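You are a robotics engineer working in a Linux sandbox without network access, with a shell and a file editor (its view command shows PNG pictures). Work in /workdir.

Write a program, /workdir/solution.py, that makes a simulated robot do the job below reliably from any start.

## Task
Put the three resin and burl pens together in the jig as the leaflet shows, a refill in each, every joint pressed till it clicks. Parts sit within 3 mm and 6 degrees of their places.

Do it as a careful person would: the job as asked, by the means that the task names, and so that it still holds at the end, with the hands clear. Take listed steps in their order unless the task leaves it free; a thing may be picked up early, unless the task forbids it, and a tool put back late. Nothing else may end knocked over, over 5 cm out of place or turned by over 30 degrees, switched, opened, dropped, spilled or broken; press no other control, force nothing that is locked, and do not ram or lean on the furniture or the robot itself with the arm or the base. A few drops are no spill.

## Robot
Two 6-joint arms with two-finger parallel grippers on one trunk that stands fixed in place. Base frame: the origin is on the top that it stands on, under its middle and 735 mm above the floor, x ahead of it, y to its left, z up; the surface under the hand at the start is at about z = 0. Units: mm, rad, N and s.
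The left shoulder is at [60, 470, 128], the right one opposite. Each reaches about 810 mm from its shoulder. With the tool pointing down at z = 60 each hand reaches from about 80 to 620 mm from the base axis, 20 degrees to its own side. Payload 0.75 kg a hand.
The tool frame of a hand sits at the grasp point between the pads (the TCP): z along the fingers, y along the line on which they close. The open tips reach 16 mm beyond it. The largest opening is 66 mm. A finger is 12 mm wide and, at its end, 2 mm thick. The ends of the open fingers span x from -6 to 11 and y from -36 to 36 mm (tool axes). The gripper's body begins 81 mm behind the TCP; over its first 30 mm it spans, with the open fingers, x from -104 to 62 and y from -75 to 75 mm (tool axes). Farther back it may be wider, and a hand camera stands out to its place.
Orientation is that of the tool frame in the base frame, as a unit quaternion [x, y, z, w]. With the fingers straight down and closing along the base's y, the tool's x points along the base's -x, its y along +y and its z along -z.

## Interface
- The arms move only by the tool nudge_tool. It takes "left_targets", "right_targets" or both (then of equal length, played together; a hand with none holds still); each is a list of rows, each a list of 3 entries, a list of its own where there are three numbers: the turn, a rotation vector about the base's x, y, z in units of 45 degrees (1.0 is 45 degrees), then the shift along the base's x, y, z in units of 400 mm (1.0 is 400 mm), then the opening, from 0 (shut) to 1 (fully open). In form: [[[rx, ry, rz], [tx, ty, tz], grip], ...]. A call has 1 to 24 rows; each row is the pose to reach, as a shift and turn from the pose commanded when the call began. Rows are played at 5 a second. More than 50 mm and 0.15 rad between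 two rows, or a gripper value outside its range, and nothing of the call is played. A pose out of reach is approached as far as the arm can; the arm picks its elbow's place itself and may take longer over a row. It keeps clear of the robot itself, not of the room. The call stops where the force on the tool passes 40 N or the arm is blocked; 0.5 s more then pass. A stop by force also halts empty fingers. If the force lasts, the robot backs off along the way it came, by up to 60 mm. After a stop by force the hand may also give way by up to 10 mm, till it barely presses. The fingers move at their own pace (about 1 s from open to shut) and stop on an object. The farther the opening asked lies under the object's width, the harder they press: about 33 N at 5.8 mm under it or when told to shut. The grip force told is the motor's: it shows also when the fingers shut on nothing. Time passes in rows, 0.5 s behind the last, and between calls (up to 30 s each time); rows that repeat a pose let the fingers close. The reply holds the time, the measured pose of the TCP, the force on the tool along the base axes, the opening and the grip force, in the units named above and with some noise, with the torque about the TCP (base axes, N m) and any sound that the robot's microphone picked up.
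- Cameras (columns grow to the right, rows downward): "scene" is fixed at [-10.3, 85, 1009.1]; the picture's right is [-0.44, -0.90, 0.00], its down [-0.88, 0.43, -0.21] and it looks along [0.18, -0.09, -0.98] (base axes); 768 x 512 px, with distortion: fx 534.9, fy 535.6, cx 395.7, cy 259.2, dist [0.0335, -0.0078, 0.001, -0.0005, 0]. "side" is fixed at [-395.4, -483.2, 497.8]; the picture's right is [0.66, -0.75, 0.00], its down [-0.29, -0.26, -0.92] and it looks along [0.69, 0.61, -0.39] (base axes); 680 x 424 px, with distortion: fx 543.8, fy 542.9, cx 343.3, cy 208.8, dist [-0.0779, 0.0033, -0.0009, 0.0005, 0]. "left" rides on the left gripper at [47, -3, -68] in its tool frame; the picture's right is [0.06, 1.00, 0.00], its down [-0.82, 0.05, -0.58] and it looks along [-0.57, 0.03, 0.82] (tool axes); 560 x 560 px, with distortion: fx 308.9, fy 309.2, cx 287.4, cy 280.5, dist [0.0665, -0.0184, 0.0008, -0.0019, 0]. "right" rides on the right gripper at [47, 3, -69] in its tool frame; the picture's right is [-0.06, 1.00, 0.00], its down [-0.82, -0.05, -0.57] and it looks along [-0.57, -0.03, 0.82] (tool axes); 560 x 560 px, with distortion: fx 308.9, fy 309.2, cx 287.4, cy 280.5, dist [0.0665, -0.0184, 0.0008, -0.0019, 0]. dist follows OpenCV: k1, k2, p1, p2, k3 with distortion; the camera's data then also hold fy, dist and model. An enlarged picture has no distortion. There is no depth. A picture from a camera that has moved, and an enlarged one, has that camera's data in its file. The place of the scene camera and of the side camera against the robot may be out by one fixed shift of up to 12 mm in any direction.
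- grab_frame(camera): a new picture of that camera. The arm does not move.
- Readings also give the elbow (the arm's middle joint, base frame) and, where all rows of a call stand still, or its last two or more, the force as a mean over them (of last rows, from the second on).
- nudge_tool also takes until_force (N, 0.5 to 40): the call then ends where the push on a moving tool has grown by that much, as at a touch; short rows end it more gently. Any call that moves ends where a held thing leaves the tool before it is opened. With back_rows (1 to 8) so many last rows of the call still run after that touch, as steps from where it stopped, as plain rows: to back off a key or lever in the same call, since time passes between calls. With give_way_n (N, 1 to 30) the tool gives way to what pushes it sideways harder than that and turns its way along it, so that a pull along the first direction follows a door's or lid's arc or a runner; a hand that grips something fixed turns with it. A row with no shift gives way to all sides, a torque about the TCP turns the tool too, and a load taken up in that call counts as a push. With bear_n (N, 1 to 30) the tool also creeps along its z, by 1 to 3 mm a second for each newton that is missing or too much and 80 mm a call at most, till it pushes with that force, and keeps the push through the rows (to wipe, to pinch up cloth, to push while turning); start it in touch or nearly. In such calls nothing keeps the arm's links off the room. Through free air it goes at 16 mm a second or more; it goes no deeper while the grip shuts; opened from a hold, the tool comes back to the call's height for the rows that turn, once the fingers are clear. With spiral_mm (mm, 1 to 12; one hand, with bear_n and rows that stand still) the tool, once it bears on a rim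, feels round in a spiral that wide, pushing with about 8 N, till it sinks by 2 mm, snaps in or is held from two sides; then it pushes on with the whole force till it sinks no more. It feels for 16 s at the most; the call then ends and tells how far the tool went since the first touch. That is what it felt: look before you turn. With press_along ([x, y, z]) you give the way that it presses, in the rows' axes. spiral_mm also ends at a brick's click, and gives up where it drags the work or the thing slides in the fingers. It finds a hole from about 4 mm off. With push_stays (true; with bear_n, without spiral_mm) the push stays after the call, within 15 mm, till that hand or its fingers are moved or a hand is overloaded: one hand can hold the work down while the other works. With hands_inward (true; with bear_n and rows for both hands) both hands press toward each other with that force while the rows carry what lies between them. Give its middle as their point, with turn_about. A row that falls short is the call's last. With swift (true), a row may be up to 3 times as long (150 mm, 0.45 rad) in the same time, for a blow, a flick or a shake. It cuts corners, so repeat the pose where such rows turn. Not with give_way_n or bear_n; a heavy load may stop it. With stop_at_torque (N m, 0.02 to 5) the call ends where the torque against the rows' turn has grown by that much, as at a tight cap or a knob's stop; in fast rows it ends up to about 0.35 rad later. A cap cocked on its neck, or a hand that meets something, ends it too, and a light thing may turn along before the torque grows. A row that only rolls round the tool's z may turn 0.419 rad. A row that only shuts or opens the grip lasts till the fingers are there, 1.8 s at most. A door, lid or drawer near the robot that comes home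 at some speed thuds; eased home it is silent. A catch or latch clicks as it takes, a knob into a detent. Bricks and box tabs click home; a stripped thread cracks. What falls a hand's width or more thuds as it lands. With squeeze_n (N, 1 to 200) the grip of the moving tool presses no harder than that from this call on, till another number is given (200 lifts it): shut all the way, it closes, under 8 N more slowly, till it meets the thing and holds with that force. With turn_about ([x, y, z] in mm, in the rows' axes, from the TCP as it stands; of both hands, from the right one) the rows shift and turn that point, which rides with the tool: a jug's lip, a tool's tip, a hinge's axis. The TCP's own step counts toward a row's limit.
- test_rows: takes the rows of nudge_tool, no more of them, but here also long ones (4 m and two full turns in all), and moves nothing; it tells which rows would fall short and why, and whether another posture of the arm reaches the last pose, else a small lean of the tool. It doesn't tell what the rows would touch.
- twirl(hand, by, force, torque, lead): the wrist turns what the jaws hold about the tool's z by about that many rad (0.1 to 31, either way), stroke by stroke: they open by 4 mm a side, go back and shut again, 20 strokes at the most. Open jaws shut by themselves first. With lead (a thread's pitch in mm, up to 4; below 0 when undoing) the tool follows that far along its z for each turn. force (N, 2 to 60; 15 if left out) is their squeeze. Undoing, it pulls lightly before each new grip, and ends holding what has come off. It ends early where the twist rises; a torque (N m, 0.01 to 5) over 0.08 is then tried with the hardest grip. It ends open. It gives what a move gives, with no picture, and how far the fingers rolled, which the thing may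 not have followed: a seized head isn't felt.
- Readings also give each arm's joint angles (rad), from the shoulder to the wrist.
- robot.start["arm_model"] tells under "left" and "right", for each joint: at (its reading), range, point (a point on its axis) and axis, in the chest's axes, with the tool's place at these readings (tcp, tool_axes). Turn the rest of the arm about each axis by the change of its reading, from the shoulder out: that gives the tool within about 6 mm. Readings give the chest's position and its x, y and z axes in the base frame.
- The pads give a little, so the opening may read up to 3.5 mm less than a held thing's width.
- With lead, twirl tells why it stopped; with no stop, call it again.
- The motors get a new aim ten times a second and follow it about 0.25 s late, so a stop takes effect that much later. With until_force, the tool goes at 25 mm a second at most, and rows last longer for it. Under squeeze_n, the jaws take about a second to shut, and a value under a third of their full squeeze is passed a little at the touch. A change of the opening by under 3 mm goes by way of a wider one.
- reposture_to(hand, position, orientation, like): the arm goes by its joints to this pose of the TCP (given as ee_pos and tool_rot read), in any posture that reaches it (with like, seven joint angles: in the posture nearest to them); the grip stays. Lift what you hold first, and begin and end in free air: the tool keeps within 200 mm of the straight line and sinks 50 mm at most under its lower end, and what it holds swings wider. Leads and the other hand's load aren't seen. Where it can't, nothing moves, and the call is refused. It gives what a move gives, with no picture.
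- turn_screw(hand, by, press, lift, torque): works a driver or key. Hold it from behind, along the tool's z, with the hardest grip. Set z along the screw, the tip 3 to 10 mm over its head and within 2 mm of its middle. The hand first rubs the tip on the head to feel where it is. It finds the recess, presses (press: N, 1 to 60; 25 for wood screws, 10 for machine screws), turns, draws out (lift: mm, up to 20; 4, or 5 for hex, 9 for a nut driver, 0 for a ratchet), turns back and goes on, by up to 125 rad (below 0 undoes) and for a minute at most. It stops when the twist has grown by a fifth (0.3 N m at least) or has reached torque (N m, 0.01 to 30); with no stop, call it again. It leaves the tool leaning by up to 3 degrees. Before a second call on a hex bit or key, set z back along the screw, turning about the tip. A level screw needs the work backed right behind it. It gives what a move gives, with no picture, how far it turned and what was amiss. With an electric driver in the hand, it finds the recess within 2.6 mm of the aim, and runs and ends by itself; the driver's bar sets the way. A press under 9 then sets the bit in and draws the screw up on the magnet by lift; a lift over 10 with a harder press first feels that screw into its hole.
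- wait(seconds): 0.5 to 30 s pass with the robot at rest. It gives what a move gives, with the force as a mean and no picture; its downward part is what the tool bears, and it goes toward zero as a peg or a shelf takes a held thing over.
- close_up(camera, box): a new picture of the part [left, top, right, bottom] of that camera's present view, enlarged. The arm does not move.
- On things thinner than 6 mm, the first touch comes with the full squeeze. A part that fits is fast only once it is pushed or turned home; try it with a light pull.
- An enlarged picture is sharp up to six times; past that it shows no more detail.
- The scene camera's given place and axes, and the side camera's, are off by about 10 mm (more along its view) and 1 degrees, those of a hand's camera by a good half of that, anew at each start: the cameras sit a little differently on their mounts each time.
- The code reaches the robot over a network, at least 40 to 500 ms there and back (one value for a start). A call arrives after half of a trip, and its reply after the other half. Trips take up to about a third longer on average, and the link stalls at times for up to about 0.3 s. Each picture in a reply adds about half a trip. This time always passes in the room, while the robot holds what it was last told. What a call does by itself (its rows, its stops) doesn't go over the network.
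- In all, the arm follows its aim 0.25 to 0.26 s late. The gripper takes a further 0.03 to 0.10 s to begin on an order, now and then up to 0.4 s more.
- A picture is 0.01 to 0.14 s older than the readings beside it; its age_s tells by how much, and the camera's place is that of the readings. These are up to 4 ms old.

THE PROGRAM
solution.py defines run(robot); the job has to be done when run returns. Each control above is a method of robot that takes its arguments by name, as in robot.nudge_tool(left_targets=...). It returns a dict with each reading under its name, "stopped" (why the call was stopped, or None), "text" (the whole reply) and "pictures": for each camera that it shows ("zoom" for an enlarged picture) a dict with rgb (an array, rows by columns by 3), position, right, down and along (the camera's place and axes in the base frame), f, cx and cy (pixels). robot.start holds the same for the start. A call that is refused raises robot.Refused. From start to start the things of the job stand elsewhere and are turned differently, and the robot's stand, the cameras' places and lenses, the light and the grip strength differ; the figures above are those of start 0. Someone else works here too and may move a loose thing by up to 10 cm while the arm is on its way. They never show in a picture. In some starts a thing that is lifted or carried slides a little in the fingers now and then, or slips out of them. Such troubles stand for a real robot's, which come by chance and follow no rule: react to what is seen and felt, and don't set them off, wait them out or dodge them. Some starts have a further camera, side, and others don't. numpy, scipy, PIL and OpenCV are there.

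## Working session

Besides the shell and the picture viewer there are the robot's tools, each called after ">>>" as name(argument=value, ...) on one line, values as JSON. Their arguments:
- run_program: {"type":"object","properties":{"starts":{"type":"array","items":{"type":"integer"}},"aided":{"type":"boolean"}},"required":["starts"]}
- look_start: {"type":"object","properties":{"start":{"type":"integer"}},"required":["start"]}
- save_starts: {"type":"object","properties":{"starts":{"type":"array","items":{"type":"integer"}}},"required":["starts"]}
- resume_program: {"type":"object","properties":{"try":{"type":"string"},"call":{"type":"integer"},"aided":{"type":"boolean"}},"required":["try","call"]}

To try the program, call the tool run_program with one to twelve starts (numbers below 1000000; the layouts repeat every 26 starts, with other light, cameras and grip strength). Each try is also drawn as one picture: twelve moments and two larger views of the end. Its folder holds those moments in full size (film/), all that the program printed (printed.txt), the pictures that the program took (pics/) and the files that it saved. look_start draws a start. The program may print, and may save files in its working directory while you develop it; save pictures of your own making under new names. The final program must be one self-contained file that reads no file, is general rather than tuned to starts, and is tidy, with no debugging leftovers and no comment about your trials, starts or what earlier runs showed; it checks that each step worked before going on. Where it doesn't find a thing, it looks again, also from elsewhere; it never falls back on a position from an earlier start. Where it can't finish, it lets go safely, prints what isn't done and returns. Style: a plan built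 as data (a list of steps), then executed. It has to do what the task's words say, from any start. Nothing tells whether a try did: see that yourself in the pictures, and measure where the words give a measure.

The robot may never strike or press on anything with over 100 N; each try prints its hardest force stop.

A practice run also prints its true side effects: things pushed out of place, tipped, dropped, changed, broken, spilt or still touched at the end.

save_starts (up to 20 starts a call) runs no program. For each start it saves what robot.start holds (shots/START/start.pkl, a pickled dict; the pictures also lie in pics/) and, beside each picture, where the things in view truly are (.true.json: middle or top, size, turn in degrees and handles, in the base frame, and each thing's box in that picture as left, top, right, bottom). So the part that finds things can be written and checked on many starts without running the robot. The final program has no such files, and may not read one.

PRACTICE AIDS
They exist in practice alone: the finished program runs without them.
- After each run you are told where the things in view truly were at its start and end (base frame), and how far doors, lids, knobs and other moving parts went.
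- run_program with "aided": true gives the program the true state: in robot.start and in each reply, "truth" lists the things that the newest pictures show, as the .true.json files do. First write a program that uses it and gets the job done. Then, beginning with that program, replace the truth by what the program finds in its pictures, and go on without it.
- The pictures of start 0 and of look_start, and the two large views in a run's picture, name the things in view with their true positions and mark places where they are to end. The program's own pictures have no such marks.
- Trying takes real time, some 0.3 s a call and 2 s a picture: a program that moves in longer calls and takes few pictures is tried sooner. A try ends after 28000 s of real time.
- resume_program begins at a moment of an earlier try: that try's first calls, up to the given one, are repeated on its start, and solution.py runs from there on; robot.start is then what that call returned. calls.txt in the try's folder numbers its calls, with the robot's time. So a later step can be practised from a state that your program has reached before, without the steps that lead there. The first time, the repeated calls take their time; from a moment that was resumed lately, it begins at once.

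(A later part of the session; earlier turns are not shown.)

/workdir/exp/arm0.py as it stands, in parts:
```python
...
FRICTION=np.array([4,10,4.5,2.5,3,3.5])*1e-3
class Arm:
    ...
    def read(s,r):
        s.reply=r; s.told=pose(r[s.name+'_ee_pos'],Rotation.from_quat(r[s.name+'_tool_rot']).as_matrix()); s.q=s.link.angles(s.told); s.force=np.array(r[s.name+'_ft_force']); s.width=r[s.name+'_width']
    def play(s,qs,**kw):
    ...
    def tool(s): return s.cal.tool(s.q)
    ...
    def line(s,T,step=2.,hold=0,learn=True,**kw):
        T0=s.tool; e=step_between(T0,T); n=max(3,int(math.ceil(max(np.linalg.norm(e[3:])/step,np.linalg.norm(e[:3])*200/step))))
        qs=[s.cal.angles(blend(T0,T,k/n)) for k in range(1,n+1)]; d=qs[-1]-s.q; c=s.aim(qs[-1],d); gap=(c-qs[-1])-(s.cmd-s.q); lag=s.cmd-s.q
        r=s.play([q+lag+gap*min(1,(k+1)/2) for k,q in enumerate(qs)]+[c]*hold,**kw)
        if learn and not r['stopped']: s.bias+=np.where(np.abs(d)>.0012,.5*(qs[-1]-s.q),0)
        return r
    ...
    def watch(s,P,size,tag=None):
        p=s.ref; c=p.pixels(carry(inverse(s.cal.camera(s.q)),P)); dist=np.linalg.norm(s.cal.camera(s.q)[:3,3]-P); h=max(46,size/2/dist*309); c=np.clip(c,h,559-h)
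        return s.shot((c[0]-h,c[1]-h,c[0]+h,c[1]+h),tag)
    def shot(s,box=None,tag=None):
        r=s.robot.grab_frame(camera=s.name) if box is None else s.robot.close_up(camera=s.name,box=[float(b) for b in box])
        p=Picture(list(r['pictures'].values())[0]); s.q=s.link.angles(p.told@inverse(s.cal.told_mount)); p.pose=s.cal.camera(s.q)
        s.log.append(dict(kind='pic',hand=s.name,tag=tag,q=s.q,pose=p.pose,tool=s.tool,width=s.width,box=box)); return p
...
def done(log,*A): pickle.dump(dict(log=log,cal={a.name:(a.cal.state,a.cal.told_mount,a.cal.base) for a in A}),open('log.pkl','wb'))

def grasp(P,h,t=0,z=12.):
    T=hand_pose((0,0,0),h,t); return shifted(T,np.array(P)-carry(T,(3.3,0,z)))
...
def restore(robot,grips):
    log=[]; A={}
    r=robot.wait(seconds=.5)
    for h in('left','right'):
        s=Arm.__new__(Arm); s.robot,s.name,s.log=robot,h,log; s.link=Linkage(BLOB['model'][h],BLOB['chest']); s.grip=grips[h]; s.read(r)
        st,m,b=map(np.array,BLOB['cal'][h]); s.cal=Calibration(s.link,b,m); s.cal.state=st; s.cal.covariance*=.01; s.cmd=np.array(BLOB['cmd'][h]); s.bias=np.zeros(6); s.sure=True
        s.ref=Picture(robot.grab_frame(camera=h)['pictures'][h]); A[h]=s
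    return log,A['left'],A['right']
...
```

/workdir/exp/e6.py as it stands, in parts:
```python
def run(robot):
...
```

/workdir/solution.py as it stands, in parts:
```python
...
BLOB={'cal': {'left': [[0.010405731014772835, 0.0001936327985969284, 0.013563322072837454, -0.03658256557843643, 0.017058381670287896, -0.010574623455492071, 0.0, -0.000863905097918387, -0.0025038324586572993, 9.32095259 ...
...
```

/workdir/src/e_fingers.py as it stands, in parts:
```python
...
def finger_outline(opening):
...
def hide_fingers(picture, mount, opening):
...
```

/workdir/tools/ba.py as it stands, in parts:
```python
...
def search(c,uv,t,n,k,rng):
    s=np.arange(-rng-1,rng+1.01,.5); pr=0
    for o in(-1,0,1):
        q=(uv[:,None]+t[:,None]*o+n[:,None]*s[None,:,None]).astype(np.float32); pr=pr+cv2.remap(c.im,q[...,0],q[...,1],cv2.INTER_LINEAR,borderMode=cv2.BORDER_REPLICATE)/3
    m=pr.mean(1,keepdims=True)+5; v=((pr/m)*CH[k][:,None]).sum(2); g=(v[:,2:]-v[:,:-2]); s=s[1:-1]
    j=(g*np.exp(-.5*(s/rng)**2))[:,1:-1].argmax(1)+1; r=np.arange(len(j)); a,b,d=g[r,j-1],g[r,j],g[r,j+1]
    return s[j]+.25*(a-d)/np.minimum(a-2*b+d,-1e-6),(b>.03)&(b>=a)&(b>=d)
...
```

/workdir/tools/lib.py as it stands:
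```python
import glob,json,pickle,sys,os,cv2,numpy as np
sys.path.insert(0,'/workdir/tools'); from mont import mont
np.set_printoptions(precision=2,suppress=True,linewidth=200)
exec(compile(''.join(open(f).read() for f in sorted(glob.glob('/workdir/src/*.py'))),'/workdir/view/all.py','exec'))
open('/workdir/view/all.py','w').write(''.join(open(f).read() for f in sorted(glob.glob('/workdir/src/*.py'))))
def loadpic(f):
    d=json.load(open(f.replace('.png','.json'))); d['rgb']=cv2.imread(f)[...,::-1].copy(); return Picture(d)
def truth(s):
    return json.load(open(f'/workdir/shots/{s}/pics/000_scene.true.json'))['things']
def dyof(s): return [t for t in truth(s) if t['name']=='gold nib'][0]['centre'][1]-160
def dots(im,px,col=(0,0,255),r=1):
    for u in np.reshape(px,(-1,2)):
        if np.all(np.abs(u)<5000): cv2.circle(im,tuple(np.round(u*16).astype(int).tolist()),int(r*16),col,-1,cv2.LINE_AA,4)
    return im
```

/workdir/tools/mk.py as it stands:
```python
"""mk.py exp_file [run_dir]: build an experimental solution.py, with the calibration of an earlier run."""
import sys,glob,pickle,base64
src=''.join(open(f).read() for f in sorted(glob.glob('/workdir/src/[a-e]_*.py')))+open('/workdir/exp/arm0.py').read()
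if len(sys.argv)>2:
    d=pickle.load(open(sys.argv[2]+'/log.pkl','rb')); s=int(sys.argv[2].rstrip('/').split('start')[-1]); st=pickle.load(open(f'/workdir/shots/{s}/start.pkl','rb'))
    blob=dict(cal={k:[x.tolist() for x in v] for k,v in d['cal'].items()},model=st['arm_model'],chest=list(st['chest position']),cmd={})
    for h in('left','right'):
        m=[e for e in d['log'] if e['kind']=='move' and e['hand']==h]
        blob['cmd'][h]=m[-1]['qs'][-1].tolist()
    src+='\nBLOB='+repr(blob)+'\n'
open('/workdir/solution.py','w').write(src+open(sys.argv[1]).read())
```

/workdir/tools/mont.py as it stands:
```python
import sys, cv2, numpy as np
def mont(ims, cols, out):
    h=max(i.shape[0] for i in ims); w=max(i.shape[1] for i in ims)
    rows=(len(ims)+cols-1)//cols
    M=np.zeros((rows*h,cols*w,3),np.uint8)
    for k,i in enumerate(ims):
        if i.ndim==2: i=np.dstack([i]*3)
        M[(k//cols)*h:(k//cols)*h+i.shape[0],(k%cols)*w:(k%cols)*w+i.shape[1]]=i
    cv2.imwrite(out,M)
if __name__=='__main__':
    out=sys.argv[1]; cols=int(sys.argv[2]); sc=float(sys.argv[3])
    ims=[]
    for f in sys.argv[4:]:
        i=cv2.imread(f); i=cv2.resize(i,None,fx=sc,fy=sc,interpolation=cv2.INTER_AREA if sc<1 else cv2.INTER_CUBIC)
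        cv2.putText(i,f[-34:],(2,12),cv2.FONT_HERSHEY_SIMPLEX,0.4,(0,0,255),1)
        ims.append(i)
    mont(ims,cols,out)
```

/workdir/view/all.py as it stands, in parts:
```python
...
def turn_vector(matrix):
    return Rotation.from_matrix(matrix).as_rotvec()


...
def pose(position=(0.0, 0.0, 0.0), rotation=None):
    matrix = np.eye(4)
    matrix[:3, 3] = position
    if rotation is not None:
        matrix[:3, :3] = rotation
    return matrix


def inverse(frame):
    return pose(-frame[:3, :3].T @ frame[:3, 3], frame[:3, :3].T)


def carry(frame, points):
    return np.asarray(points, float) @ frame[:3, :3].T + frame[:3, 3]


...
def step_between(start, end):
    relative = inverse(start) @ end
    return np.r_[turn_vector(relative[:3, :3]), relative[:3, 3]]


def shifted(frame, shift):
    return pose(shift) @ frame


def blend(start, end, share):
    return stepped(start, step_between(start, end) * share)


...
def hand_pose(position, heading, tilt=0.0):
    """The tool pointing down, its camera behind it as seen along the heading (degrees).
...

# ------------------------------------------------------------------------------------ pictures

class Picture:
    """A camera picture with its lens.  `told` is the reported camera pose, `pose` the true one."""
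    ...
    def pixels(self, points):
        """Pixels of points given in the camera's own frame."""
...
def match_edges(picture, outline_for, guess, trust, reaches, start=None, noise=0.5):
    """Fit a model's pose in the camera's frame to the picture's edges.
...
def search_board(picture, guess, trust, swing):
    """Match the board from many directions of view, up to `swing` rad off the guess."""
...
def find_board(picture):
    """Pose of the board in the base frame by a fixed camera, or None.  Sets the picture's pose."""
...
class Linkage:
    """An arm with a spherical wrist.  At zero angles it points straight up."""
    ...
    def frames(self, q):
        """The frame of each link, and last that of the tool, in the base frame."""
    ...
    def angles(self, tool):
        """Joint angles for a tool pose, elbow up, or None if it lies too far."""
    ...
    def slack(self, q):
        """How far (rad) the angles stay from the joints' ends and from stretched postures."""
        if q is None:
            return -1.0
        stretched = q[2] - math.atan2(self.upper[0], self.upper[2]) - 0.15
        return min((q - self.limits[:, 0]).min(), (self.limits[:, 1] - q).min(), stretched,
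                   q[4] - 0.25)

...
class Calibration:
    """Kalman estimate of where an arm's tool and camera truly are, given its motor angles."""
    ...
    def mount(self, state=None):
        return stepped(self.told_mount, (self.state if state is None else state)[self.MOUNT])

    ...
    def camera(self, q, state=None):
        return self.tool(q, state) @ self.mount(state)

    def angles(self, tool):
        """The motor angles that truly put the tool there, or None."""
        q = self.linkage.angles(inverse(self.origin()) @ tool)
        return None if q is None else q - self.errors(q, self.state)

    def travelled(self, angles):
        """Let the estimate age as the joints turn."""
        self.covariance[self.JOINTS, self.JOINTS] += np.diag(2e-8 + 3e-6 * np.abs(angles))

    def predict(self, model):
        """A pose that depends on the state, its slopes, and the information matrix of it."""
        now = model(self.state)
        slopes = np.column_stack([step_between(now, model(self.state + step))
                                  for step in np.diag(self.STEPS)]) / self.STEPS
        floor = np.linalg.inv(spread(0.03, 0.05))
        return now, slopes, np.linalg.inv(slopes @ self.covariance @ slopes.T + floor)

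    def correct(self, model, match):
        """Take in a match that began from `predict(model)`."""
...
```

```bash
cd /workdir && cat > tools/t7.py <<'EOF'
import pickle,sys,numpy as np
np.set_printoptions(precision=1,suppress=True,linewidth=220,formatter=dict(float=lambda x:f'{x:6.1f}'))
d=pickle.load(open(sys.argv[1]+'/log.pkl','rb'))
a,b=int(sys.argv[2]),int(sys.argv[3])
for i,e in enumerate(d['log']):
    if e['kind']=='move' and a<=i<b:
        c=e['qs'][-1]
        print(i,e['hand'][0],len(e['qs']),'dc',(c-e['c0'])*1e3,'dq',(e['q']-e['q0'])*1e3,'c-q',(c-e['q'])*1e3)
EOF
python3 tools/t7.py runs/009_start0 0 18; python3 tools/t7.py runs/008_start0 20 50; python3 - <<'EOF'
import pickle
d=pickle.load(open('/workdir/runs/009_start0/log.pkl','rb'))
print(d['log'][3]['text']); print(d['log'][3]['q'])
EOF
```

```text
0 l 7 dc [ -15.5   -2.6   58.4   17.1  -54.2  -27.0] dq [ -10.3    1.4   42.8   13.1  -50.6  -12.4] c-q [  -5.2   10.0   -0.0   -0.2    1.5   -7.5]
1 l 4 dc [  -0.6    0.0  -11.3   -6.4    8.2   -2.0] dq [  -2.9   -0.4    1.5    0.3    3.6  -10.9] c-q [  -2.9   10.4  -12.8   -6.9    6.1    1.4]
2 l 5 dc [   8.8    0.0   -3.0   -1.5    0.0   10.5] dq [   0.2   -0.1   -1.0   -0.9    3.7    0.5] c-q [   5.7   10.5  -14.8   -7.6    2.4   11.4]
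3 l 5 dc [   0.8    0.0   -2.5   -1.1   -5.6    3.2] dq [   0.2    0.7   -1.9   -0.2   -3.3    4.2] c-q [   6.3    9.8  -15.4   -8.5    0.1   10.4]
4 l 3 dc [   0.6    0.0   -1.6   -1.0    0.0    1.1] dq [   0.2    0.0   -0.6   -0.2   -3.9    2.2] c-q [   6.7    9.8  -16.4   -9.3    4.0    9.3]
7 l 2 dc [   0.5    1.5    0.0   -0.9   -5.9   -7.0] dq [   2.6    1.1   -3.4   -3.6   -9.7   -0.8] c-q [   5.1   10.8  -14.0   -6.2    7.9    1.5]
8 l 2 dc [  -0.0    1.5    4.5   -0.0   -6.1    0.0] dq [   0.2    0.2   -0.1    1.7   -5.5   -0.2] c-q [   4.8   12.1   -9.4   -7.9    7.3    1.7]
9 l 2 dc [  -0.0    1.6    4.5   -0.0   -6.1    0.0] dq [  -0.9   -0.2    0.9   -0.0   -5.1   -1.0] c-q [   5.7   13.9   -5.8   -7.9    6.3    2.7]
10 l 2 dc [  -0.0    1.6    4.4   -0.0   -6.1    0.0] dq [   1.8    0.3    4.9   -1.9   -4.3    2.1] c-q [   3.9   15.2   -6.2   -6.0    4.6    0.6]
11 l 2 dc [  -0.0    1.7    4.4   -0.0   -6.0    0.0] dq [  -1.1   -0.2    5.0    1.8  -10.2   -1.7] c-q [   5.0   17.1   -6.9   -7.8    8.8    2.3]
12 l 2 dc [  -0.0    1.7    4.3   -0.0   -6.0    0.0] dq [   0.9    0.2    5.8   -1.8   -5.1    1.2] c-q [   4.0   18.6   -8.3   -6.0    7.8    1.1]
13 l 2 dc [  -0.0    1.7    4.3   -0.0   -6.0    0.0] dq [   0.0    0.1    7.0    0.0   -7.2    1.8] c-q [   4.0   20.2  -11.0   -6.0    8.9   -0.7]
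14 l 2 dc [  -0.0    1.8    4.2   -0.0   -6.0    0.0] dq [  -0.3    2.5    3.2    0.1   -5.6   -0.5] c-q [   4.3   19.5  -10.0   -6.1    8.6   -0.2]
15 l 2 dc [  -0.0    1.8    4.2   -0.0   -6.0    0.0] dq [   0.3    1.1    3.5    0.0   -4.6    0.2] c-q [   4.0   20.3   -9.3   -6.1    7.2   -0.3]
16 l 2 dc [  -0.0    1.8    4.1   -0.0   -6.0    0.0] dq [  -0.5   -0.6    1.4    1.0   -3.4   -2.8] c-q [   4.5   22.7   -6.6   -7.0    4.6    2.5]
17 l 2 dc [  -0.0    1.9    4.1   -0.0   -6.0    0.0] dq [  -0.4   -0.1    1.0    0.9   -3.6   -0.7] c-q [   4.8   24.7   -3.5   -7.9    2.2    3.2]
20 l 2 dc [   0.0    0.0    0.0    0.0    0.0    0.0] dq [   0.1    0.4   -0.5   -0.0    0.1    0.1] c-q [   3.6   27.5  -21.0   -1.1    4.9    9.3]
21 l 15 dc [   0.0 -113.0 -111.1    0.0  206.0    0.0] dq [   1.9  -86.1 -119.7    0.1  212.7    8.6] c-q [   1.8    0.6  -12.3   -1.2   -1.8    0.7]
22 l 4 dc [   5.4  364.1 -463.7   -4.5  114.3   -2.1] dq [   3.5  349.3 -450.5   -0.4   98.5   -2.9] c-q [   3.6   15.4  -25.6   -5.4   14.0    1.4]
27 l 10 dc [   0.0   23.4   59.4    0.0  -79.9   -0.6] dq [  -0.1   23.9   40.2    0.1  -69.8   -4.8] c-q [   3.8   15.4   -6.4   -5.1    3.9    3.2]
28 l 3 dc [   0.0  -24.6    0.8    0.0    9.7    8.5] dq [   0.9   -4.6    8.6    1.0   -2.2    0.4] c-q [   2.9   -4.5  -14.1   -6.1   15.8   11.3]
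29 l 3 dc [  -8.3   -2.2  -12.4   -0.0    4.8    1.3] dq [  -2.2   -3.3   -0.3    0.1    8.1   -0.1] c-q [  -3.2   -3.5  -26.3   -6.2   12.6   12.7]
30 l 6 dc [   0.0    0.0   -3.3   -0.9    0.8    1.4] dq [  -2.6   -1.5   -3.3    0.9    2.1   -0.8] c-q [  -0.5   -2.0  -26.4   -8.0   11.3   14.9]
31 l 4 dc [   8.1    0.0   -1.7   -1.4    0.0    1.8] dq [   0.8    0.5   -5.7   -1.2    3.3    7.4] c-q [   6.8   -2.4  -22.4   -8.2    8.0    9.3]
32 l 3 dc [   1.0   21.6   13.8   -0.8  -12.1   -8.9] dq [   1.7    0.4    3.7   -3.1  -13.9    0.4] c-q [   6.1   18.7  -12.3   -5.9    9.8   -0.1]
33 l 3 dc [  -0.0    2.2    3.6   -0.0   -5.9    0.0] dq [   0.1    2.6    0.9    1.0   -1.7   -0.4] c-q [   6.0   18.3   -9.5   -6.9    5.7    0.3]
34 l 3 dc [  -0.0    2.3    3.6   -0.0   -5.8    0.0] dq [   0.3    1.3    5.0   -0.9   -8.1    0.4] c-q [   5.6   19.3  -10.9   -6.0    8.0   -0.1]
35 l 3 dc [  -0.0    2.3    3.5   -0.0   -5.8    0.0] dq [  -0.2    3.2    1.4    1.1   -2.8   -0.7] c-q [   5.9   18.3   -8.8   -7.1    4.9    0.6]
36 l 3 dc [  -0.0    2.3    3.5   -0.0   -5.8    0.0] dq [   1.0    2.0    5.4    0.1   -7.4    0.8] c-q [   4.8   18.7  -10.7   -7.1    6.5   -0.2]
37 l 3 dc [  -0.0    2.4    3.5   -0.0   -5.8    0.0] dq [  -0.3    1.8    2.5    0.1   -4.3   -0.5] c-q [   5.1   19.2   -9.7   -7.2    5.0    0.3]
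38 l 3 dc [  -0.0    2.4    3.4   -0.0   -5.8    0.0] dq [   0.1    2.8    3.1    0.1   -5.9   -0.1] c-q [   5.0   18.8   -9.3   -7.3    5.1    0.4]
39 l 3 dc [  -0.0    2.4    3.4   -0.0   -5.8    0.0] dq [  -0.2    1.8    5.3   -0.8   -4.4   -0.1] c-q [   5.3   19.4  -11.2   -6.5    3.6    0.6]
40 l 3 dc [  -0.0    2.5    3.3   -0.0   -5.8    0.0] dq [   0.4    1.6    5.6    0.1   -7.3   -1.9] c-q [   4.8   20.2  -13.6   -6.6    5.1    2.4]
41 l 3 dc [  -0.0    2.5    3.3   -0.0   -5.8    0.0] dq [   0.6    5.3   -0.1   -0.8   -2.5    0.7] c-q [   4.3   17.5  -10.2   -5.8    1.8    1.7]
42 l 3 dc [  -0.0    2.5    3.2   -0.0   -5.8    0.0] dq [  -1.0   -0.2    7.9    1.0  -10.4   -1.6] c-q [   5.2   20.2  -14.9   -6.9    6.4    3.3]
43 l 3 dc [  -0.0    2.6    3.2   -0.0   -5.7    0.0] dq [   1.0    3.9    1.0   -1.9   -4.0    1.6] c-q [   4.2   18.9  -12.7   -5.0    4.7    1.7]
44 l 3 dc [  -0.0    2.6    3.1   -0.0   -5.7    0.0] dq [   0.0    1.0    1.3    0.0   -2.3   -0.1] c-q [   4.2   20.5  -10.9   -5.0    1.3    1.8]
45 l 3 dc [  -0.0    2.6    3.1   -0.0   -5.7    0.0] dq [  -0.6    1.5    7.1    1.1  -11.3   -1.3] c-q [   4.8   21.6  -14.9   -6.1    6.8    3.1]
46 l 3 dc [  -0.0    2.7    3.0   -0.0   -5.7    0.0] dq [  -0.6    3.5   -1.4   -0.9    0.5   -0.2] c-q [   5.4   20.7  -10.5   -5.2    0.5    3.4]
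47 l 3 dc [  -0.0    2.7    3.0   -0.0   -5.7    0.0] dq [  -0.5   -1.2    2.4    1.0   -3.9   -0.9] c-q [   5.8   24.6   -9.9   -6.2   -1.3    4.3]
48 l 3 dc [  -0.0    2.7    2.9   -0.0   -5.7    0.0] dq [   0.1   -0.8    1.7   -1.0   -2.6    0.5] c-q [   5.7   28.1   -8.6   -5.1   -4.4    3.8]
49 l 3 dc [  -0.0    2.8    2.9   -0.0   -5.7    0.0] dq [   0.8   -1.8    3.0   -2.1   -4.7    1.5] c-q [   4.9   32.7   -8.6   -3.1   -5.3    2.3]
time: 116.4
left_ee_pos: [272.9, 80.5, 134.7]
left_tool_rot: [0.012, 1.0, -0.003, 0.022]
left_ft_force: [-2.0, 3.8, -1.5]
left_ft_torque: [0.03, 0.06, 0.08]
left_width: 14.4
left_grip_force: 33.1
left_joint angles: [1.086, 0.298, 0.0, 1.484, -0.035, 1.333, 1.068]
left_elbow: [128.0, 341.0, 397.1]
right_ee_pos: [269.5, -53.8, 136.8]
right_tool_rot: [-0.633, 0.639, 0.311, 0.306]
right_ft_force: [-0.3, 1.3, -1.0]
right_ft_torque: [0.03, 0.02, -0.04]
right_width: 65.9
right_grip_force: 0.0
right_joint angles: [0.89, 0.073, 0.0, 2.068, 1.197, 0.56, -1.593]
right_elbow: [111.2, -407.0, 423.2]
left joints allow a turn about the tool's z of: [4.014, -1.92]
chest position: [-0.0, -0.1, 127.8]
chest axes: [[1.0, 0.0, 0.0], [0.0, 1.0, 0.0], [0.0, 0.0, 1.0]]
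[-1.08668745  0.29898654  1.48318138  0.0368615   1.33335416 -1.0708929 ]
```

```bash
cd /workdir && cat > tools/t8.py <<'EOF'
from lib import *
import re
st=pickle.load(open('/workdir/shots/0/start.pkl','rb'))
L=Linkage(st['arm_model']['left'],st['chest position'])
def jac(link,q):
    fr=link.frames(q); p=fr[-1][:3,3]; J=np.zeros((6,6))
    for i,f in enumerate(fr):
        a=f[:3,2 if i in(0,3,5) else 1]; o=f[:3,3] if i<5 else fr[4][:3,3]
        J[:3,i]=np.cross(a,p-o)/1000; J[3:,i]=a
    return J
def vec(t,k): return np.array(eval(re.search(k+r': (\[.*?\])',t).group(1)))
for run,rng in(('008_start0',(24,57)),('009_start0',(0,42))):
    d=pickle.load(open(f'/workdir/runs/{run}/log.pkl','rb')); X=[];Y=[]
    for i,e in enumerate(d['log']):
        if e['kind']=='move' and e['hand']=='left' and rng[0]<=i<rng[1]:
            W=np.r_[vec(e['text'],'left_ft_force'),vec(e['text'],'left_ft_torque')]
            tau=-jac(L,e['q']).T@W; X.append(e['qs'][-1]-e['q']); Y.append(tau)
    X=np.array(X);Y=np.array(Y)
    for j in range(6):
        A=np.c_[X[:,j],np.ones(len(X))]; c=np.linalg.lstsq(A,Y[:,j],rcond=None)[0]; print(run,j,'kp %.0f zero %.1f mrad resid %.3f Nm range %.0f'%(c[0],-c[1]/c[0]*1e3,(A@c-Y[:,j]).std(),np.ptp(X[:,j])*1e3))
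    if run.startswith('008'): print(np.c_[X*1e3,Y])
EOF
cd tools && python3 t8.py
```

```text
008_start0 0 kp 61 zero 1.6 mrad resid 0.220 Nm range 10
008_start0 1 kp 223 zero 9.7 mrad resid 1.240 Nm range 54
008_start0 2 kp 211 zero -18.0 mrad resid 1.003 Nm range 24
008_start0 3 kp 17 zero -5.1 mrad resid 0.099 Nm range 5
008_start0 4 kp 63 zero 5.6 mrad resid 0.303 Nm range 36
008_start0 5 kp 11 zero 9.8 mrad resid 0.023 Nm range 15
[[  3.81  15.4   -6.41  -5.06   3.91   3.22   0.11   1.23   1.03  -0.04   0.12  -0.07]
 [  2.92  -4.51 -14.15  -6.08  15.85  11.33   0.31   0.05   2.32   0.13   1.75   0.05]
 [ -3.16  -3.45 -26.32  -6.2   12.61  12.72  -0.36  -1.56  -0.66  -0.14   0.3    0.04]
 [ -0.53  -1.96 -26.37  -7.99  11.3   14.88  -0.17  -1.56  -0.9   -0.05   0.15   0.04]
 [  6.75  -2.44 -22.4   -8.18   8.04   9.26  -0.03  -1.31  -1.12   0.01  -0.23   0.02]
 [  6.06  18.73 -12.29  -5.87   9.83  -0.09   0.36   0.41   0.15   0.01  -0.02  -0.13]
 [  5.98  18.34  -9.53  -6.92   5.69   0.28   0.36   0.87   0.97   0.06   0.22  -0.08]
 [  5.65  19.26 -10.95  -5.99   7.96  -0.14   0.25   0.75   0.4   -0.01  -0.11  -0.09]
 [  5.88  18.34  -8.76  -7.07   4.91   0.59  -0.1    0.85   1.02  -0.16   0.31  -0.07]
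 [  4.84  18.67 -10.65  -7.13   6.5   -0.17   0.4    0.96   0.77   0.09   0.06  -0.09]
 [  5.15  19.21  -9.68  -7.21   4.98   0.31   0.34   0.95   1.09  -0.     0.29  -0.1 ]
 [  5.05  18.78  -9.33  -7.29   5.05   0.44   0.16   0.83   0.45  -0.06  -0.12  -0.1 ]
 [  5.26  19.4  -11.24  -6.51   3.63   0.55   0.48   1.05   0.88   0.07   0.09  -0.08]
 [  4.84  20.21 -13.56  -6.64   5.11   2.42  -0.14   1.56   0.67  -0.23  -0.31  -0.13]
 [  4.29  17.46 -10.2   -5.8    1.81   1.68   0.22   1.31   0.46  -0.03  -0.36  -0.11]
 [  5.23  20.19 -14.9   -6.85   6.45   3.32   0.45   1.3    0.68   0.06  -0.2   -0.09]
 [  4.24  18.87 -12.73  -4.97   4.69   1.74   0.06   1.23   0.45  -0.03  -0.32  -0.06]
 [  4.24  20.47 -10.9   -5.     1.25   1.83   0.12   1.42   0.83  -0.06  -0.16  -0.09]
 [  4.79  21.58 -14.87  -6.06   6.79   3.12  -0.36   1.4    0.57  -0.25  -0.32  -0.08]
 [  5.35  20.69 -10.46  -5.21   0.55   3.36   0.21   2.23   0.72   0.01  -0.62  -0.09]
 [  5.81  24.61  -9.86  -6.16  -1.3    4.29  -0.03   3.91   2.22  -0.15  -0.37  -0.11]
 [  5.68  28.14  -8.57  -5.14  -4.35   3.81   0.76   5.34   3.03   0.23  -0.42  -0.07]
 [  4.91  32.75  -8.64  -3.06  -5.33   2.27   0.34   6.32   3.35   0.04  -0.6   -0.12]
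 [  5.37  36.89  -8.01  -4.02  -7.42   3.2    0.33   6.99   3.44   0.05  -0.88  -0.09]
 [  5.03  40.37  -6.63  -2.98 -10.51   2.49   0.2    8.01   4.05   0.03  -0.92  -0.08]
 [  4.62  43.25  -5.05  -4.97 -13.98   2.92   0.18   7.47   3.15   0.02  -1.34  -0.07]
 [  4.41  45.48  -2.73  -4.98 -18.53   2.75   0.35   9.69   4.62   0.03  -1.3   -0.08]
 [  4.87  49.74  -2.28  -5.95 -20.56   3.69   0.22  10.45   4.69  -0.03  -1.68  -0.12]]
009_start0 0 kp 75 zero 2.6 mrad resid 0.259 Nm range 15
009_start0 1 kp 245 zero 10.5 mrad resid 0.748 Nm range 56
009_start0 2 kp 277 zero -12.6 mrad resid 0.996 Nm range 38
009_start0 3 kp 47 zero -4.7 mrad resid 0.137 Nm range 12
009_start0 4 kp 79 zero -0.5 mrad resid 0.656 Nm range 17
009_start0 5 kp 10 zero 5.9 mrad resid 0.036 Nm range 19
```

```bash
cd /workdir && cat >> exp/arm0.py <<'EOF'
def relax(A,joints=(0,3,5)):
    c=A.cmd.copy()
    for j in joints: c[j]-=np.sign(c[j]-A.q[j]-G0[j])*min(abs(c[j]-A.q[j]-G0[j]),FRICTION[j]*1.5)
    A.play([c])
G0=np.array([0.5,9,-17,-4.5,8,6])*1e-3
def raw(A,n=2,**kw):
    r=A.robot.nudge_tool(**{A.name+'_targets':[[[0,0,0],[0,0,0],A.grip]]*n},**kw); A.read(r)
    print('RAW',kw,r['stopped'],[x for x in r['text'].split('\n') if not x.startswith(('left_','right_','chest','left joints','right joints'))],carry(A.tool,(3.3,0,12)),A.force,A.width, np.degrees(A.tool[:3,2])); return r
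EOF
cat > exp/e7.py <<'EOF'
def run(robot):
    np.set_printoptions(suppress=True,linewidth=250,precision=1)
    log,L,R=restore(robot,dict(left=0.,right=1.)); L.bias=G0.copy()
    try:
        T=grasp((-19,62,116),0); L.line(T,2,learn=False); print(carry(L.tool,(3.3,0,12))); relax(L); print(carry(L.tool,(3.3,0,12)))
        R.watch(np.array([-19,62,75]),50,'before'); L.shot((150,90,430,370),'before')
        raw(L,bear_n=22,spiral_mm=4)
        R.watch(np.array([-19,62,75]),50,'after'); L.shot((150,90,430,370),'after')
        raw(L)
    finally: done(log,L,R)
EOF
python3 tools/mk.py exp/e7.py runs/008_start0
```

```text
(no output)
```

>>> resume_program(try="008_start0", call=80)

```text
start 0: the program ran to its end; ended at 119 s after 11 calls; force stops 0; side effects: pn long teal is still touched; picture: runs/010_start0/film.png
truly, at the start (base frame, mm): gold nib middle [217.0, 185.0, 41.0], turned -90.0 degrees; ink refill middle [363.0, -136.0, 71.0], turned -90.0 degrees; silver nib middle [217.0, 237.0, 41.0], turned -90.0 degrees; ink refill middle [364.0, -188.0, 71.0], turned -90.0 degrees; black nib middle [217.0, 289.0, 41.0], turned -90.0 degrees; ink refill middle [364.0, -239.0, 71.0], turned -90.0 degrees; long teal barrel middle [118.0, 171.0, 29.0], turned -33.0 degrees; gold band middle [363.0, 289.0, 38.0], turned -90.0 degrees; short teal barrel middle [410.0, -177.0, 39.0], turned 100.0 degrees; gold clip cap middle [215.0, -187.0, 46.0], turned -90.0 degrees; long red barrel middle [422.0, 290.0, 47.0], turned 25.0 degrees; silver band middle [363.0, 185.0, 38.0], turned -90.0 degrees; short red barrel middle [279.0, -313.0, 21.0], turned 137.0 degrees; silver clip cap middle [215.0, -239.0, 46.0], turned -90.0 degrees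; long purple barrel middle [167.0, 58.0, 29.0], turned -35.0 degrees; black band middle [363.0, 237.0, 38.0], turned -90.0 degrees
truly, at the end (base frame, mm): gold nib middle [272.0, 86.0, 49.0], turned -89.0 degrees; ink refill middle [363.0, -136.0, 71.0], turned -90.0 degrees; silver nib middle [217.0, 237.0, 41.0], turned -90.0 degrees; ink refill middle [364.0, -188.0, 71.0], turned -90.0 degrees; black nib middle [217.0, 289.0, 41.0], turned -90.0 degrees; ink refill middle [364.0, -239.0, 71.0], turned -90.0 degrees; long teal barrel middle [273.0, 85.0, 91.0], turned -27.0 degrees; gold band middle [363.0, 289.0, 38.0], turned -90.0 degrees; short teal barrel middle [410.0, -177.0, 39.0], turned 100.0 degrees; gold clip cap middle [215.0, -187.0, 46.0], turned -90.0 degrees; long red barrel middle [422.0, 290.0, 47.0], turned 25.0 degrees; silver band middle [363.0, 185.0, 38.0], turned -90.0 degrees; short red barrel middle [279.0, -313.0, 21.0], turned 137.0 degrees; silver clip cap middle [215.0, -239.0, 46.0], turned -90.0 degrees; long purple barrel middle [167.0, 58.0, 29.0], turned -35.0 degrees; black band middle [363.0, 237.0, 38.0], turned -90.0 degrees
[-18.   60.9 116.7]
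[-18.3  60.9 116.3]
RAW {'bear_n': 22, 'spiral_mm': 4} stopped in row 2 (left hand): it sank and bears again, or is held from two sides; the commanded pose is now the measured one ['time: 117.7', 'the left tool went since the first touch: [2.0, -0.3, -6.3]', 'heard: snap', 'stopped in row 2 (left hand): it sank and bears again, or is held from two sides; the commanded pose is now the measured one'] [-16.   59.5 101.6] [0.1 0.8 5.5] 14.0 [  0.9  -1.2 -57.3]
RAW {} None ['time: 119.2'] [-16.   59.6 101.7] [ 0.7 -0.1  2.6] 14.0 [  0.9  -1.2 -57.3]
```

```bash
cd /workdir && ls runs/010_start0/pics | grep png; python3 tools/mont.py view/m.png 4 0.8 $(ls runs/010_start0/pics/*zoom.png | tail -4)
```

```text
100_zoom.png
102_left.png
103_right.png
106_zoom.png
107_zoom.png
110_zoom.png
111_zoom.png
```

View /workdir/view/m.png

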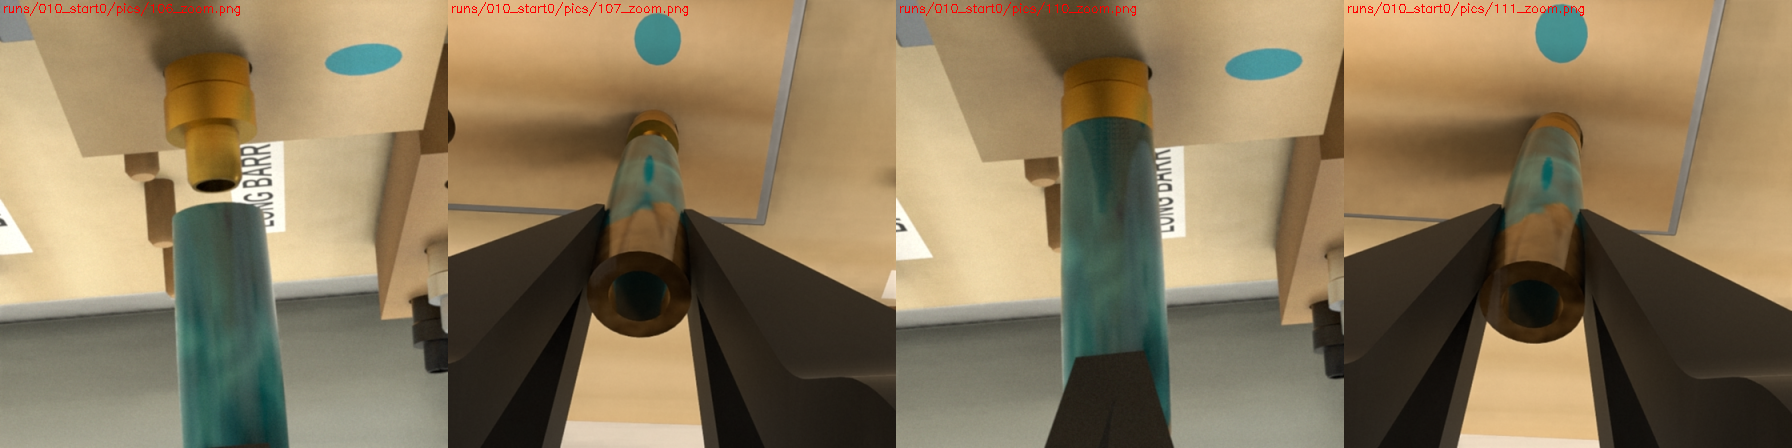

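```bash
cd /workdir && tail -3 runs/010_start0/calls.txt && cat > exp/arm0.py <<'EOF'
import pickle
FRICTION=np.array([4.5,10,6,2.5,3,4.5])*1e-3
def extra(r): return [x for x in r['text'].split('\n') if not x.startswith(('time','left_','right_','chest','left joints','right joints'))]
class Arm:
    verbose=True
    def __init__(s,robot,name,base,log):
        s.robot,s.name,s.log=robot,name,log; st=robot.start
        s.link=Linkage(st['arm_model'][name],st['chest position']); s.grip=1.
        s.read(robot.reposture_to(hand=name,position=list(st[name+'_ee_pos']),orientation=list(st[name+'_tool_rot']),like=list(st[name+'_joint angles']))); print(extra(s.reply))
        s.cmd=s.link.angles(pose(st[name+'_ee_pos'],Rotation.from_quat(st[name+'_tool_rot']).as_matrix()))
        pic=Picture(robot.grab_frame(camera=name)['pictures'][name])
        s.cal=Calibration(s.link,base,inverse(s.told)@pic.told); s.bias=np.zeros(6); s.sure=False; s.ref=pic; s.fingers(pic)
    def read(s,r):
        s.reply=r; s.told=pose(r[s.name+'_ee_pos'],Rotation.from_quat(r[s.name+'_tool_rot']).as_matrix()); s.q=s.link.angles(s.told); s.force=np.array(r[s.name+'_ft_force']); s.width=r[s.name+'_width']
    def play(s,qs,**kw):
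        for i in range(0,len(qs),24):
            T0=s.link.tool(s.cmd); rows=[]
            for q in qs[i:i+24]:
                T=s.link.tool(q); rows.append([(turn_vector(T[:3,:3]@T0[:3,:3].T)/(math.pi/4)).tolist(),((T-T0)[:3,3]/400).tolist(),float(s.grip)])
            q0=s.q; c0=s.cmd; r=s.robot.nudge_tool(**{s.name+'_targets':rows},**kw); s.read(r); s.cmd=qs[i:i+24][-1].copy(); s.cal.travelled(s.q-q0)
            s.log.append(dict(kind='move',hand=s.name,qs=qs[i:i+24],c0=c0,q0=q0,q=s.q,kw=kw,text=r['text'],stopped=r['stopped'],force=s.force,width=s.width,tool=s.tool))
            if extra(r) or r['stopped']: print('   !',extra(r))
            if 'now the measured' in r['text']: s.cmd=s.q.copy()
            if r['stopped']: break
        return r
    @property
    def tool(s): return s.cal.tool(s.q)
    def path(s,q0,q1):
        n=1
        while True:
            qs=[q0+(q1-q0)*k/n for k in range(n+1)]; T=[s.link.tool(q) for q in qs]; d=np.array([step_between(a,b) for a,b in zip(T,T[1:])])
            if np.linalg.norm(d[:,3:],axis=1).max()<35 and np.linalg.norm(d[:,:3],axis=1).max()<.11: return qs[1:]
            n+=1
    def follow(s,qs,hold=2,relax=True):
        prev=s.q; cs=[]; q0=s.q
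        for k,q in enumerate(qs):
            d=qs[-1]-qs[max(0,k-3)] if k>3 else qs[-1]-q0
            lead=FRICTION*np.clip(d/.002,-1,1); cs.append(q+s.bias+lead)
        cs+=[cs[-1]]*hold
        if relax: cs.append(qs[-1]+s.bias)
        r=s.play(cs); s.log[-1].update(lead=lead,goal=qs[-1],start=q0,bias=s.bias.copy())
        if s.verbose: print('   mv',len(qs),'d',np.round((qs[-1]-q0)*1e3),'err',np.round((s.q-qs[-1])*1e3,1),np.round(carry(s.tool,(3.3,0,12))-carry(s.cal.tool(qs[-1]),(3.3,0,12)),1))
        return r
    def go(s,T):
        q=s.cal.angles(T); assert s.link.slack(q)>0,(q,T); return s.follow(s.path(s.q,q))
    def line(s,T,step=2.):
        T0=s.tool; e=step_between(T0,T); n=max(3,int(math.ceil(max(np.linalg.norm(e[3:])/step,np.linalg.norm(e[:3])*200/step))))
        return s.follow([s.cal.angles(blend(T0,T,k/n)) for k in range(1,n+1)])
    def settle(s,T,tol=1.,n=3,pt=(3.3,0,12)):
        for i in range(n):
            e=carry(s.tool,pt)-carry(T,pt)
            if np.linalg.norm(e[:2])<tol and abs(e[2])<1.5*tol: break
            s.line(T,.7 if np.linalg.norm(e)<3 else 2)
    def fingers(s,p):
        o=finger_outline(s.width); model=lambda x:inverse(s.cal.mount(x)); g,_,tr=s.cal.predict(model)
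        ms=[match_edges(p,lambda e:o,g,tr,(20,12,6,3,2),pose((x,y,z))@g) for x in(-4,4) for y in(-4,4) for z in(-10,0,10)]; m=max(ms,key=lambda m:m.found); s.cal.correct(model,m); print('   fingers',m.found,m.expected,s.cal.state[12:18])
    def watch(s,P,size,tag=None):
        p=s.ref; P=np.array(P,float); c=p.pixels(carry(inverse(s.cal.camera(s.q)),P)); dist=np.linalg.norm(s.cal.camera(s.q)[:3,3]-P); h=max(46,size/2/dist*309); c=np.clip(c,h,559-h)
        return s.shot((c[0]-h,c[1]-h,c[0]+h,c[1]+h),tag)
    def shot(s,box=None,tag=None):
        r=s.robot.grab_frame(camera=s.name) if box is None else s.robot.close_up(camera=s.name,box=[float(b) for b in box])
        p=Picture(list(r['pictures'].values())[0]); s.q=s.link.angles(p.told@inverse(s.cal.told_mount)); p.pose=s.cal.camera(s.q)
        s.log.append(dict(kind='pic',hand=s.name,tag=tag,q=s.q,pose=p.pose,told=p.told,tool=s.tool,width=s.width,box=box)); return p
    def look(s,tag=None):
        p=s.shot(tag=tag); hide_fingers(p,s.cal.mount(),s.width)
        model=lambda x:inverse(s.cal.camera(s.q,x)); g,_,trust=s.cal.predict(model)
        m=match_edges(p,board_outline,g,trust,(8,5,3,2,2)) if s.sure else search_board(p,g,trust,.16)
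        t0=s.tool; s.cal.correct(model,m); s.sure=True; p.pose=s.cal.camera(s.q); e=step_between(t0,s.tool); s.log[-1].update(pose=p.pose,tool=s.tool,state=s.cal.state.copy())
        print('   look',s.name,m.found,m.expected,np.round(np.degrees(e[:3]),2),np.round(e[3:],2)); return p
    def hand(s,w,**kw):
        s.grip=w/66; return s.play([s.cmd]*2,**kw)
    def press(s,n=22,spiral=4):
        r=s.play([s.cmd]*2,bear_n=n,spiral_mm=spiral,press_along=[0,0,-1]); print('   pressed',carry(s.tool,(3.3,0,12)),s.force,s.width); return r
def setup(robot):
    log=[]; b=find_board(Picture(robot.start['pictures']['scene'])); A={h:Arm(robot,h,inverse(b),log) for h in('left','right')}; return log,A['left'],A['right']
def done(log,*A): pickle.dump(dict(log=log,cal={a.name:(a.cal.state,a.cal.told_mount,a.cal.base) for a in A},cmd={a.name:a.cmd for a in A},grip={a.name:a.grip for a in A}),open('log.pkl','wb'))
def grasp(P,h,t=0,z=12.):
    T=hand_pose((0,0,0),h,t); return shifted(T,np.array(P)-carry(T,(3.3,0,z)))
def back(G,d): return G@pose((0,0,-d))
def pick(A,G,w=30):
    A.hand(w); A.go(shifted(back(G,30),(0,0,50))); A.line(back(G,30),6); A.look(); A.line(G,3); A.settle(G); A.shot((150,110,430,390),'pre'); A.hand(0); print('width',A.width,A.reply[A.name+'_grip_force'],A.tool[:3,3]-G[:3,3]); return A.tool
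def restore(robot):
    log=[]; A={}
    r=robot.wait(seconds=.5)
    for h in('left','right'):
        s=Arm.__new__(Arm); s.robot,s.name,s.log=robot,h,log; s.link=Linkage(BLOB['model'][h],BLOB['chest']); s.grip=BLOB['grip'][h]; s.read(r)
        st,m,b=map(np.array,BLOB['cal'][h]); s.cal=Calibration(s.link,b,m); s.cal.state=st; s.cal.covariance*=.01; s.cmd=np.array(BLOB['cmd'][h]) if h in BLOB['cmd'] else s.q.copy(); s.bias=np.zeros(6); s.sure=True
        s.ref=Picture(robot.grab_frame(camera=h)['pictures'][h]); A[h]=s
    return log,A['left'],A['right']
EOF
python3 - <<'EOF'
s=open('/workdir/tools/mk.py').read()
a=s.index("    for h in('left','right'):"); b=s.index("    src+='\\nBLOB")
s=s[:a]+"    blob['cmd']={k:v.tolist() for k,v in d.get('cmd',{}).items()}; blob['grip']=d.get('grip',dict(left=0.,right=1.))\n"+s[b:]
open('/workdir/tools/mk.py','w').write(s)
EOF
cat > exp/e8.py <<'EOF'
def run(robot):
    np.set_printoptions(suppress=True,linewidth=250,precision=1)
    log,L,R=restore(robot)
    try:
        r=robot.reposture_to(hand='right',position=list(R.reply['right_ee_pos']),orientation=list(R.reply['right_tool_rot']),like=list(R.reply['right_joint angles'])); print(extra(r),r['time'],R.reply['time']); R.cmd=R.q.copy(); R.read(r); print((R.q-R.cmd)*1e3)
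        T=grasp((-19,62,102),0); L.line(T,.5); L.settle(T,.6); L.hand(28); L.line(shifted(T,(0,0,50)),5); R.watch((-19,62,90),90,'left'); L.shot((150,90,430,370),'left')
        G=pick(L,grasp((73,264,37),0),32); L.line(shifted(G,(0,0,120)),6)
        T=grasp((-19,62,155),0); L.go(T); L.look(); L.shot((150,90,430,370),'held'); R.watch((-19,62,140),70,'band')
        T=grasp((-19,62,140),0); L.line(T); L.settle(T); L.press(); R.watch((-19,62,125),50,'band in')
        T=grasp((-19,62,carry(L.tool,(3.3,0,12))[2]),0); L.line(T,.5); L.settle(T,.6); L.hand(30); L.line(shifted(T,(0,0,50)),5); R.watch((-19,62,125),50,'band left'); L.shot((150,90,430,370),'left')
        L.go(hand_pose((-19,250,230),0)); L.go(hand_pose((-19,200,190),-90,45)); L.look()
        R.go(hand_pose((-19,-100,210),70,30)); R.go(hand_pose((0,-190,210),70,30)); R.look()
        G=pick(R,grasp((73,-160,108),70,30),20); R.line(shifted(G,(0,0,45)),4); R.line(shifted(G,(0,0,140)),10)
        T=grasp((-19,62,250),70,30); print(R.link.slack(R.cal.angles(T)))
    finally: done(log,L,R)
EOF
python3 tools/mk.py exp/e8.py runs/010_start0; cd tools; python3 - <<'EOF'
from lib import *
st=pickle.load(open('/workdir/shots/0/start.pkl','rb'))
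R=Linkage(st['arm_model']['right'],st['chest position'])
def grasp(P,h,t=0,z=12.):
    T=hand_pose((0,0,0),h,t); return shifted(T,np.array(P)-carry(T,(3.3,0,z)))
for z in(150,200,250):
  print(z,[(t,round(R.slack(R.angles(grasp((271,87,z),70,t))),2)) for t in(0,15,30,45,60,75)])
print([(t,round(R.slack(R.angles(grasp((363,-135,z),h,t))),2)) for t in(30,45) for h in(45,70) for z in(108,250)])
print(st.keys())
EOF
```

```text
89 117.9 s close_up
90 118.1 s close_up
91 119.2 s nudge_tool
150 [(0, -1.0), (15, np.float64(0.31)), (30, np.float64(0.7)), (45, np.float64(0.24)), (60, np.float64(-0.2)), (75, np.float64(-0.05))]
200 [(0, -1.0), (15, -1.0), (30, np.float64(0.67)), (45, np.float64(0.4)), (60, np.float64(-0.05)), (75, np.float64(-0.02))]
250 [(0, -1.0), (15, -1.0), (30, np.float64(0.43)), (45, np.float64(0.56)), (60, np.float64(0.1)), (75, np.float64(-0.15))]
[(30, np.float64(0.35)), (30, np.float64(0.82)), (30, np.float64(0.45)), (30, np.float64(0.89)), (45, np.float64(-0.05)), (45, np.float64(0.43)), (45, np.float64(0.22)), (45, np.float64(0.59))]
dict_keys(['stopped', 'text', 'time', 'left_ee_pos', 'left_tool_rot', 'left_ft_force', 'left_ft_torque', 'left_width', 'left_grip_force', 'left_joint angles', 'left_elbow', 'right_ee_pos', 'right_tool_rot', 'right_ft_force', 'right_ft_torque', 'right_width', 'right_grip_force', 'right_joint angles', 'right_elbow', 'chest position', 'chest axes', 'pictures', 'arm_model'])
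```

```bash
cd /workdir && python3 - <<'EOF'
s=open('exp/e8.py').read()
s=s.replace("T=grasp((-19,62,250),70,30); print(R.link.slack(R.cal.angles(T)))","T=grasp((-19,62,245),70,30); R.go(T); R.look(); R.shot((160,0,420,260),'held'); L.look(); L.watch((-19,62,195),130,'refill')")
open('exp/e8.py','w').write(s)
EOF
python3 tools/mk.py exp/e8.py runs/010_start0
```

```text
(no output)
```

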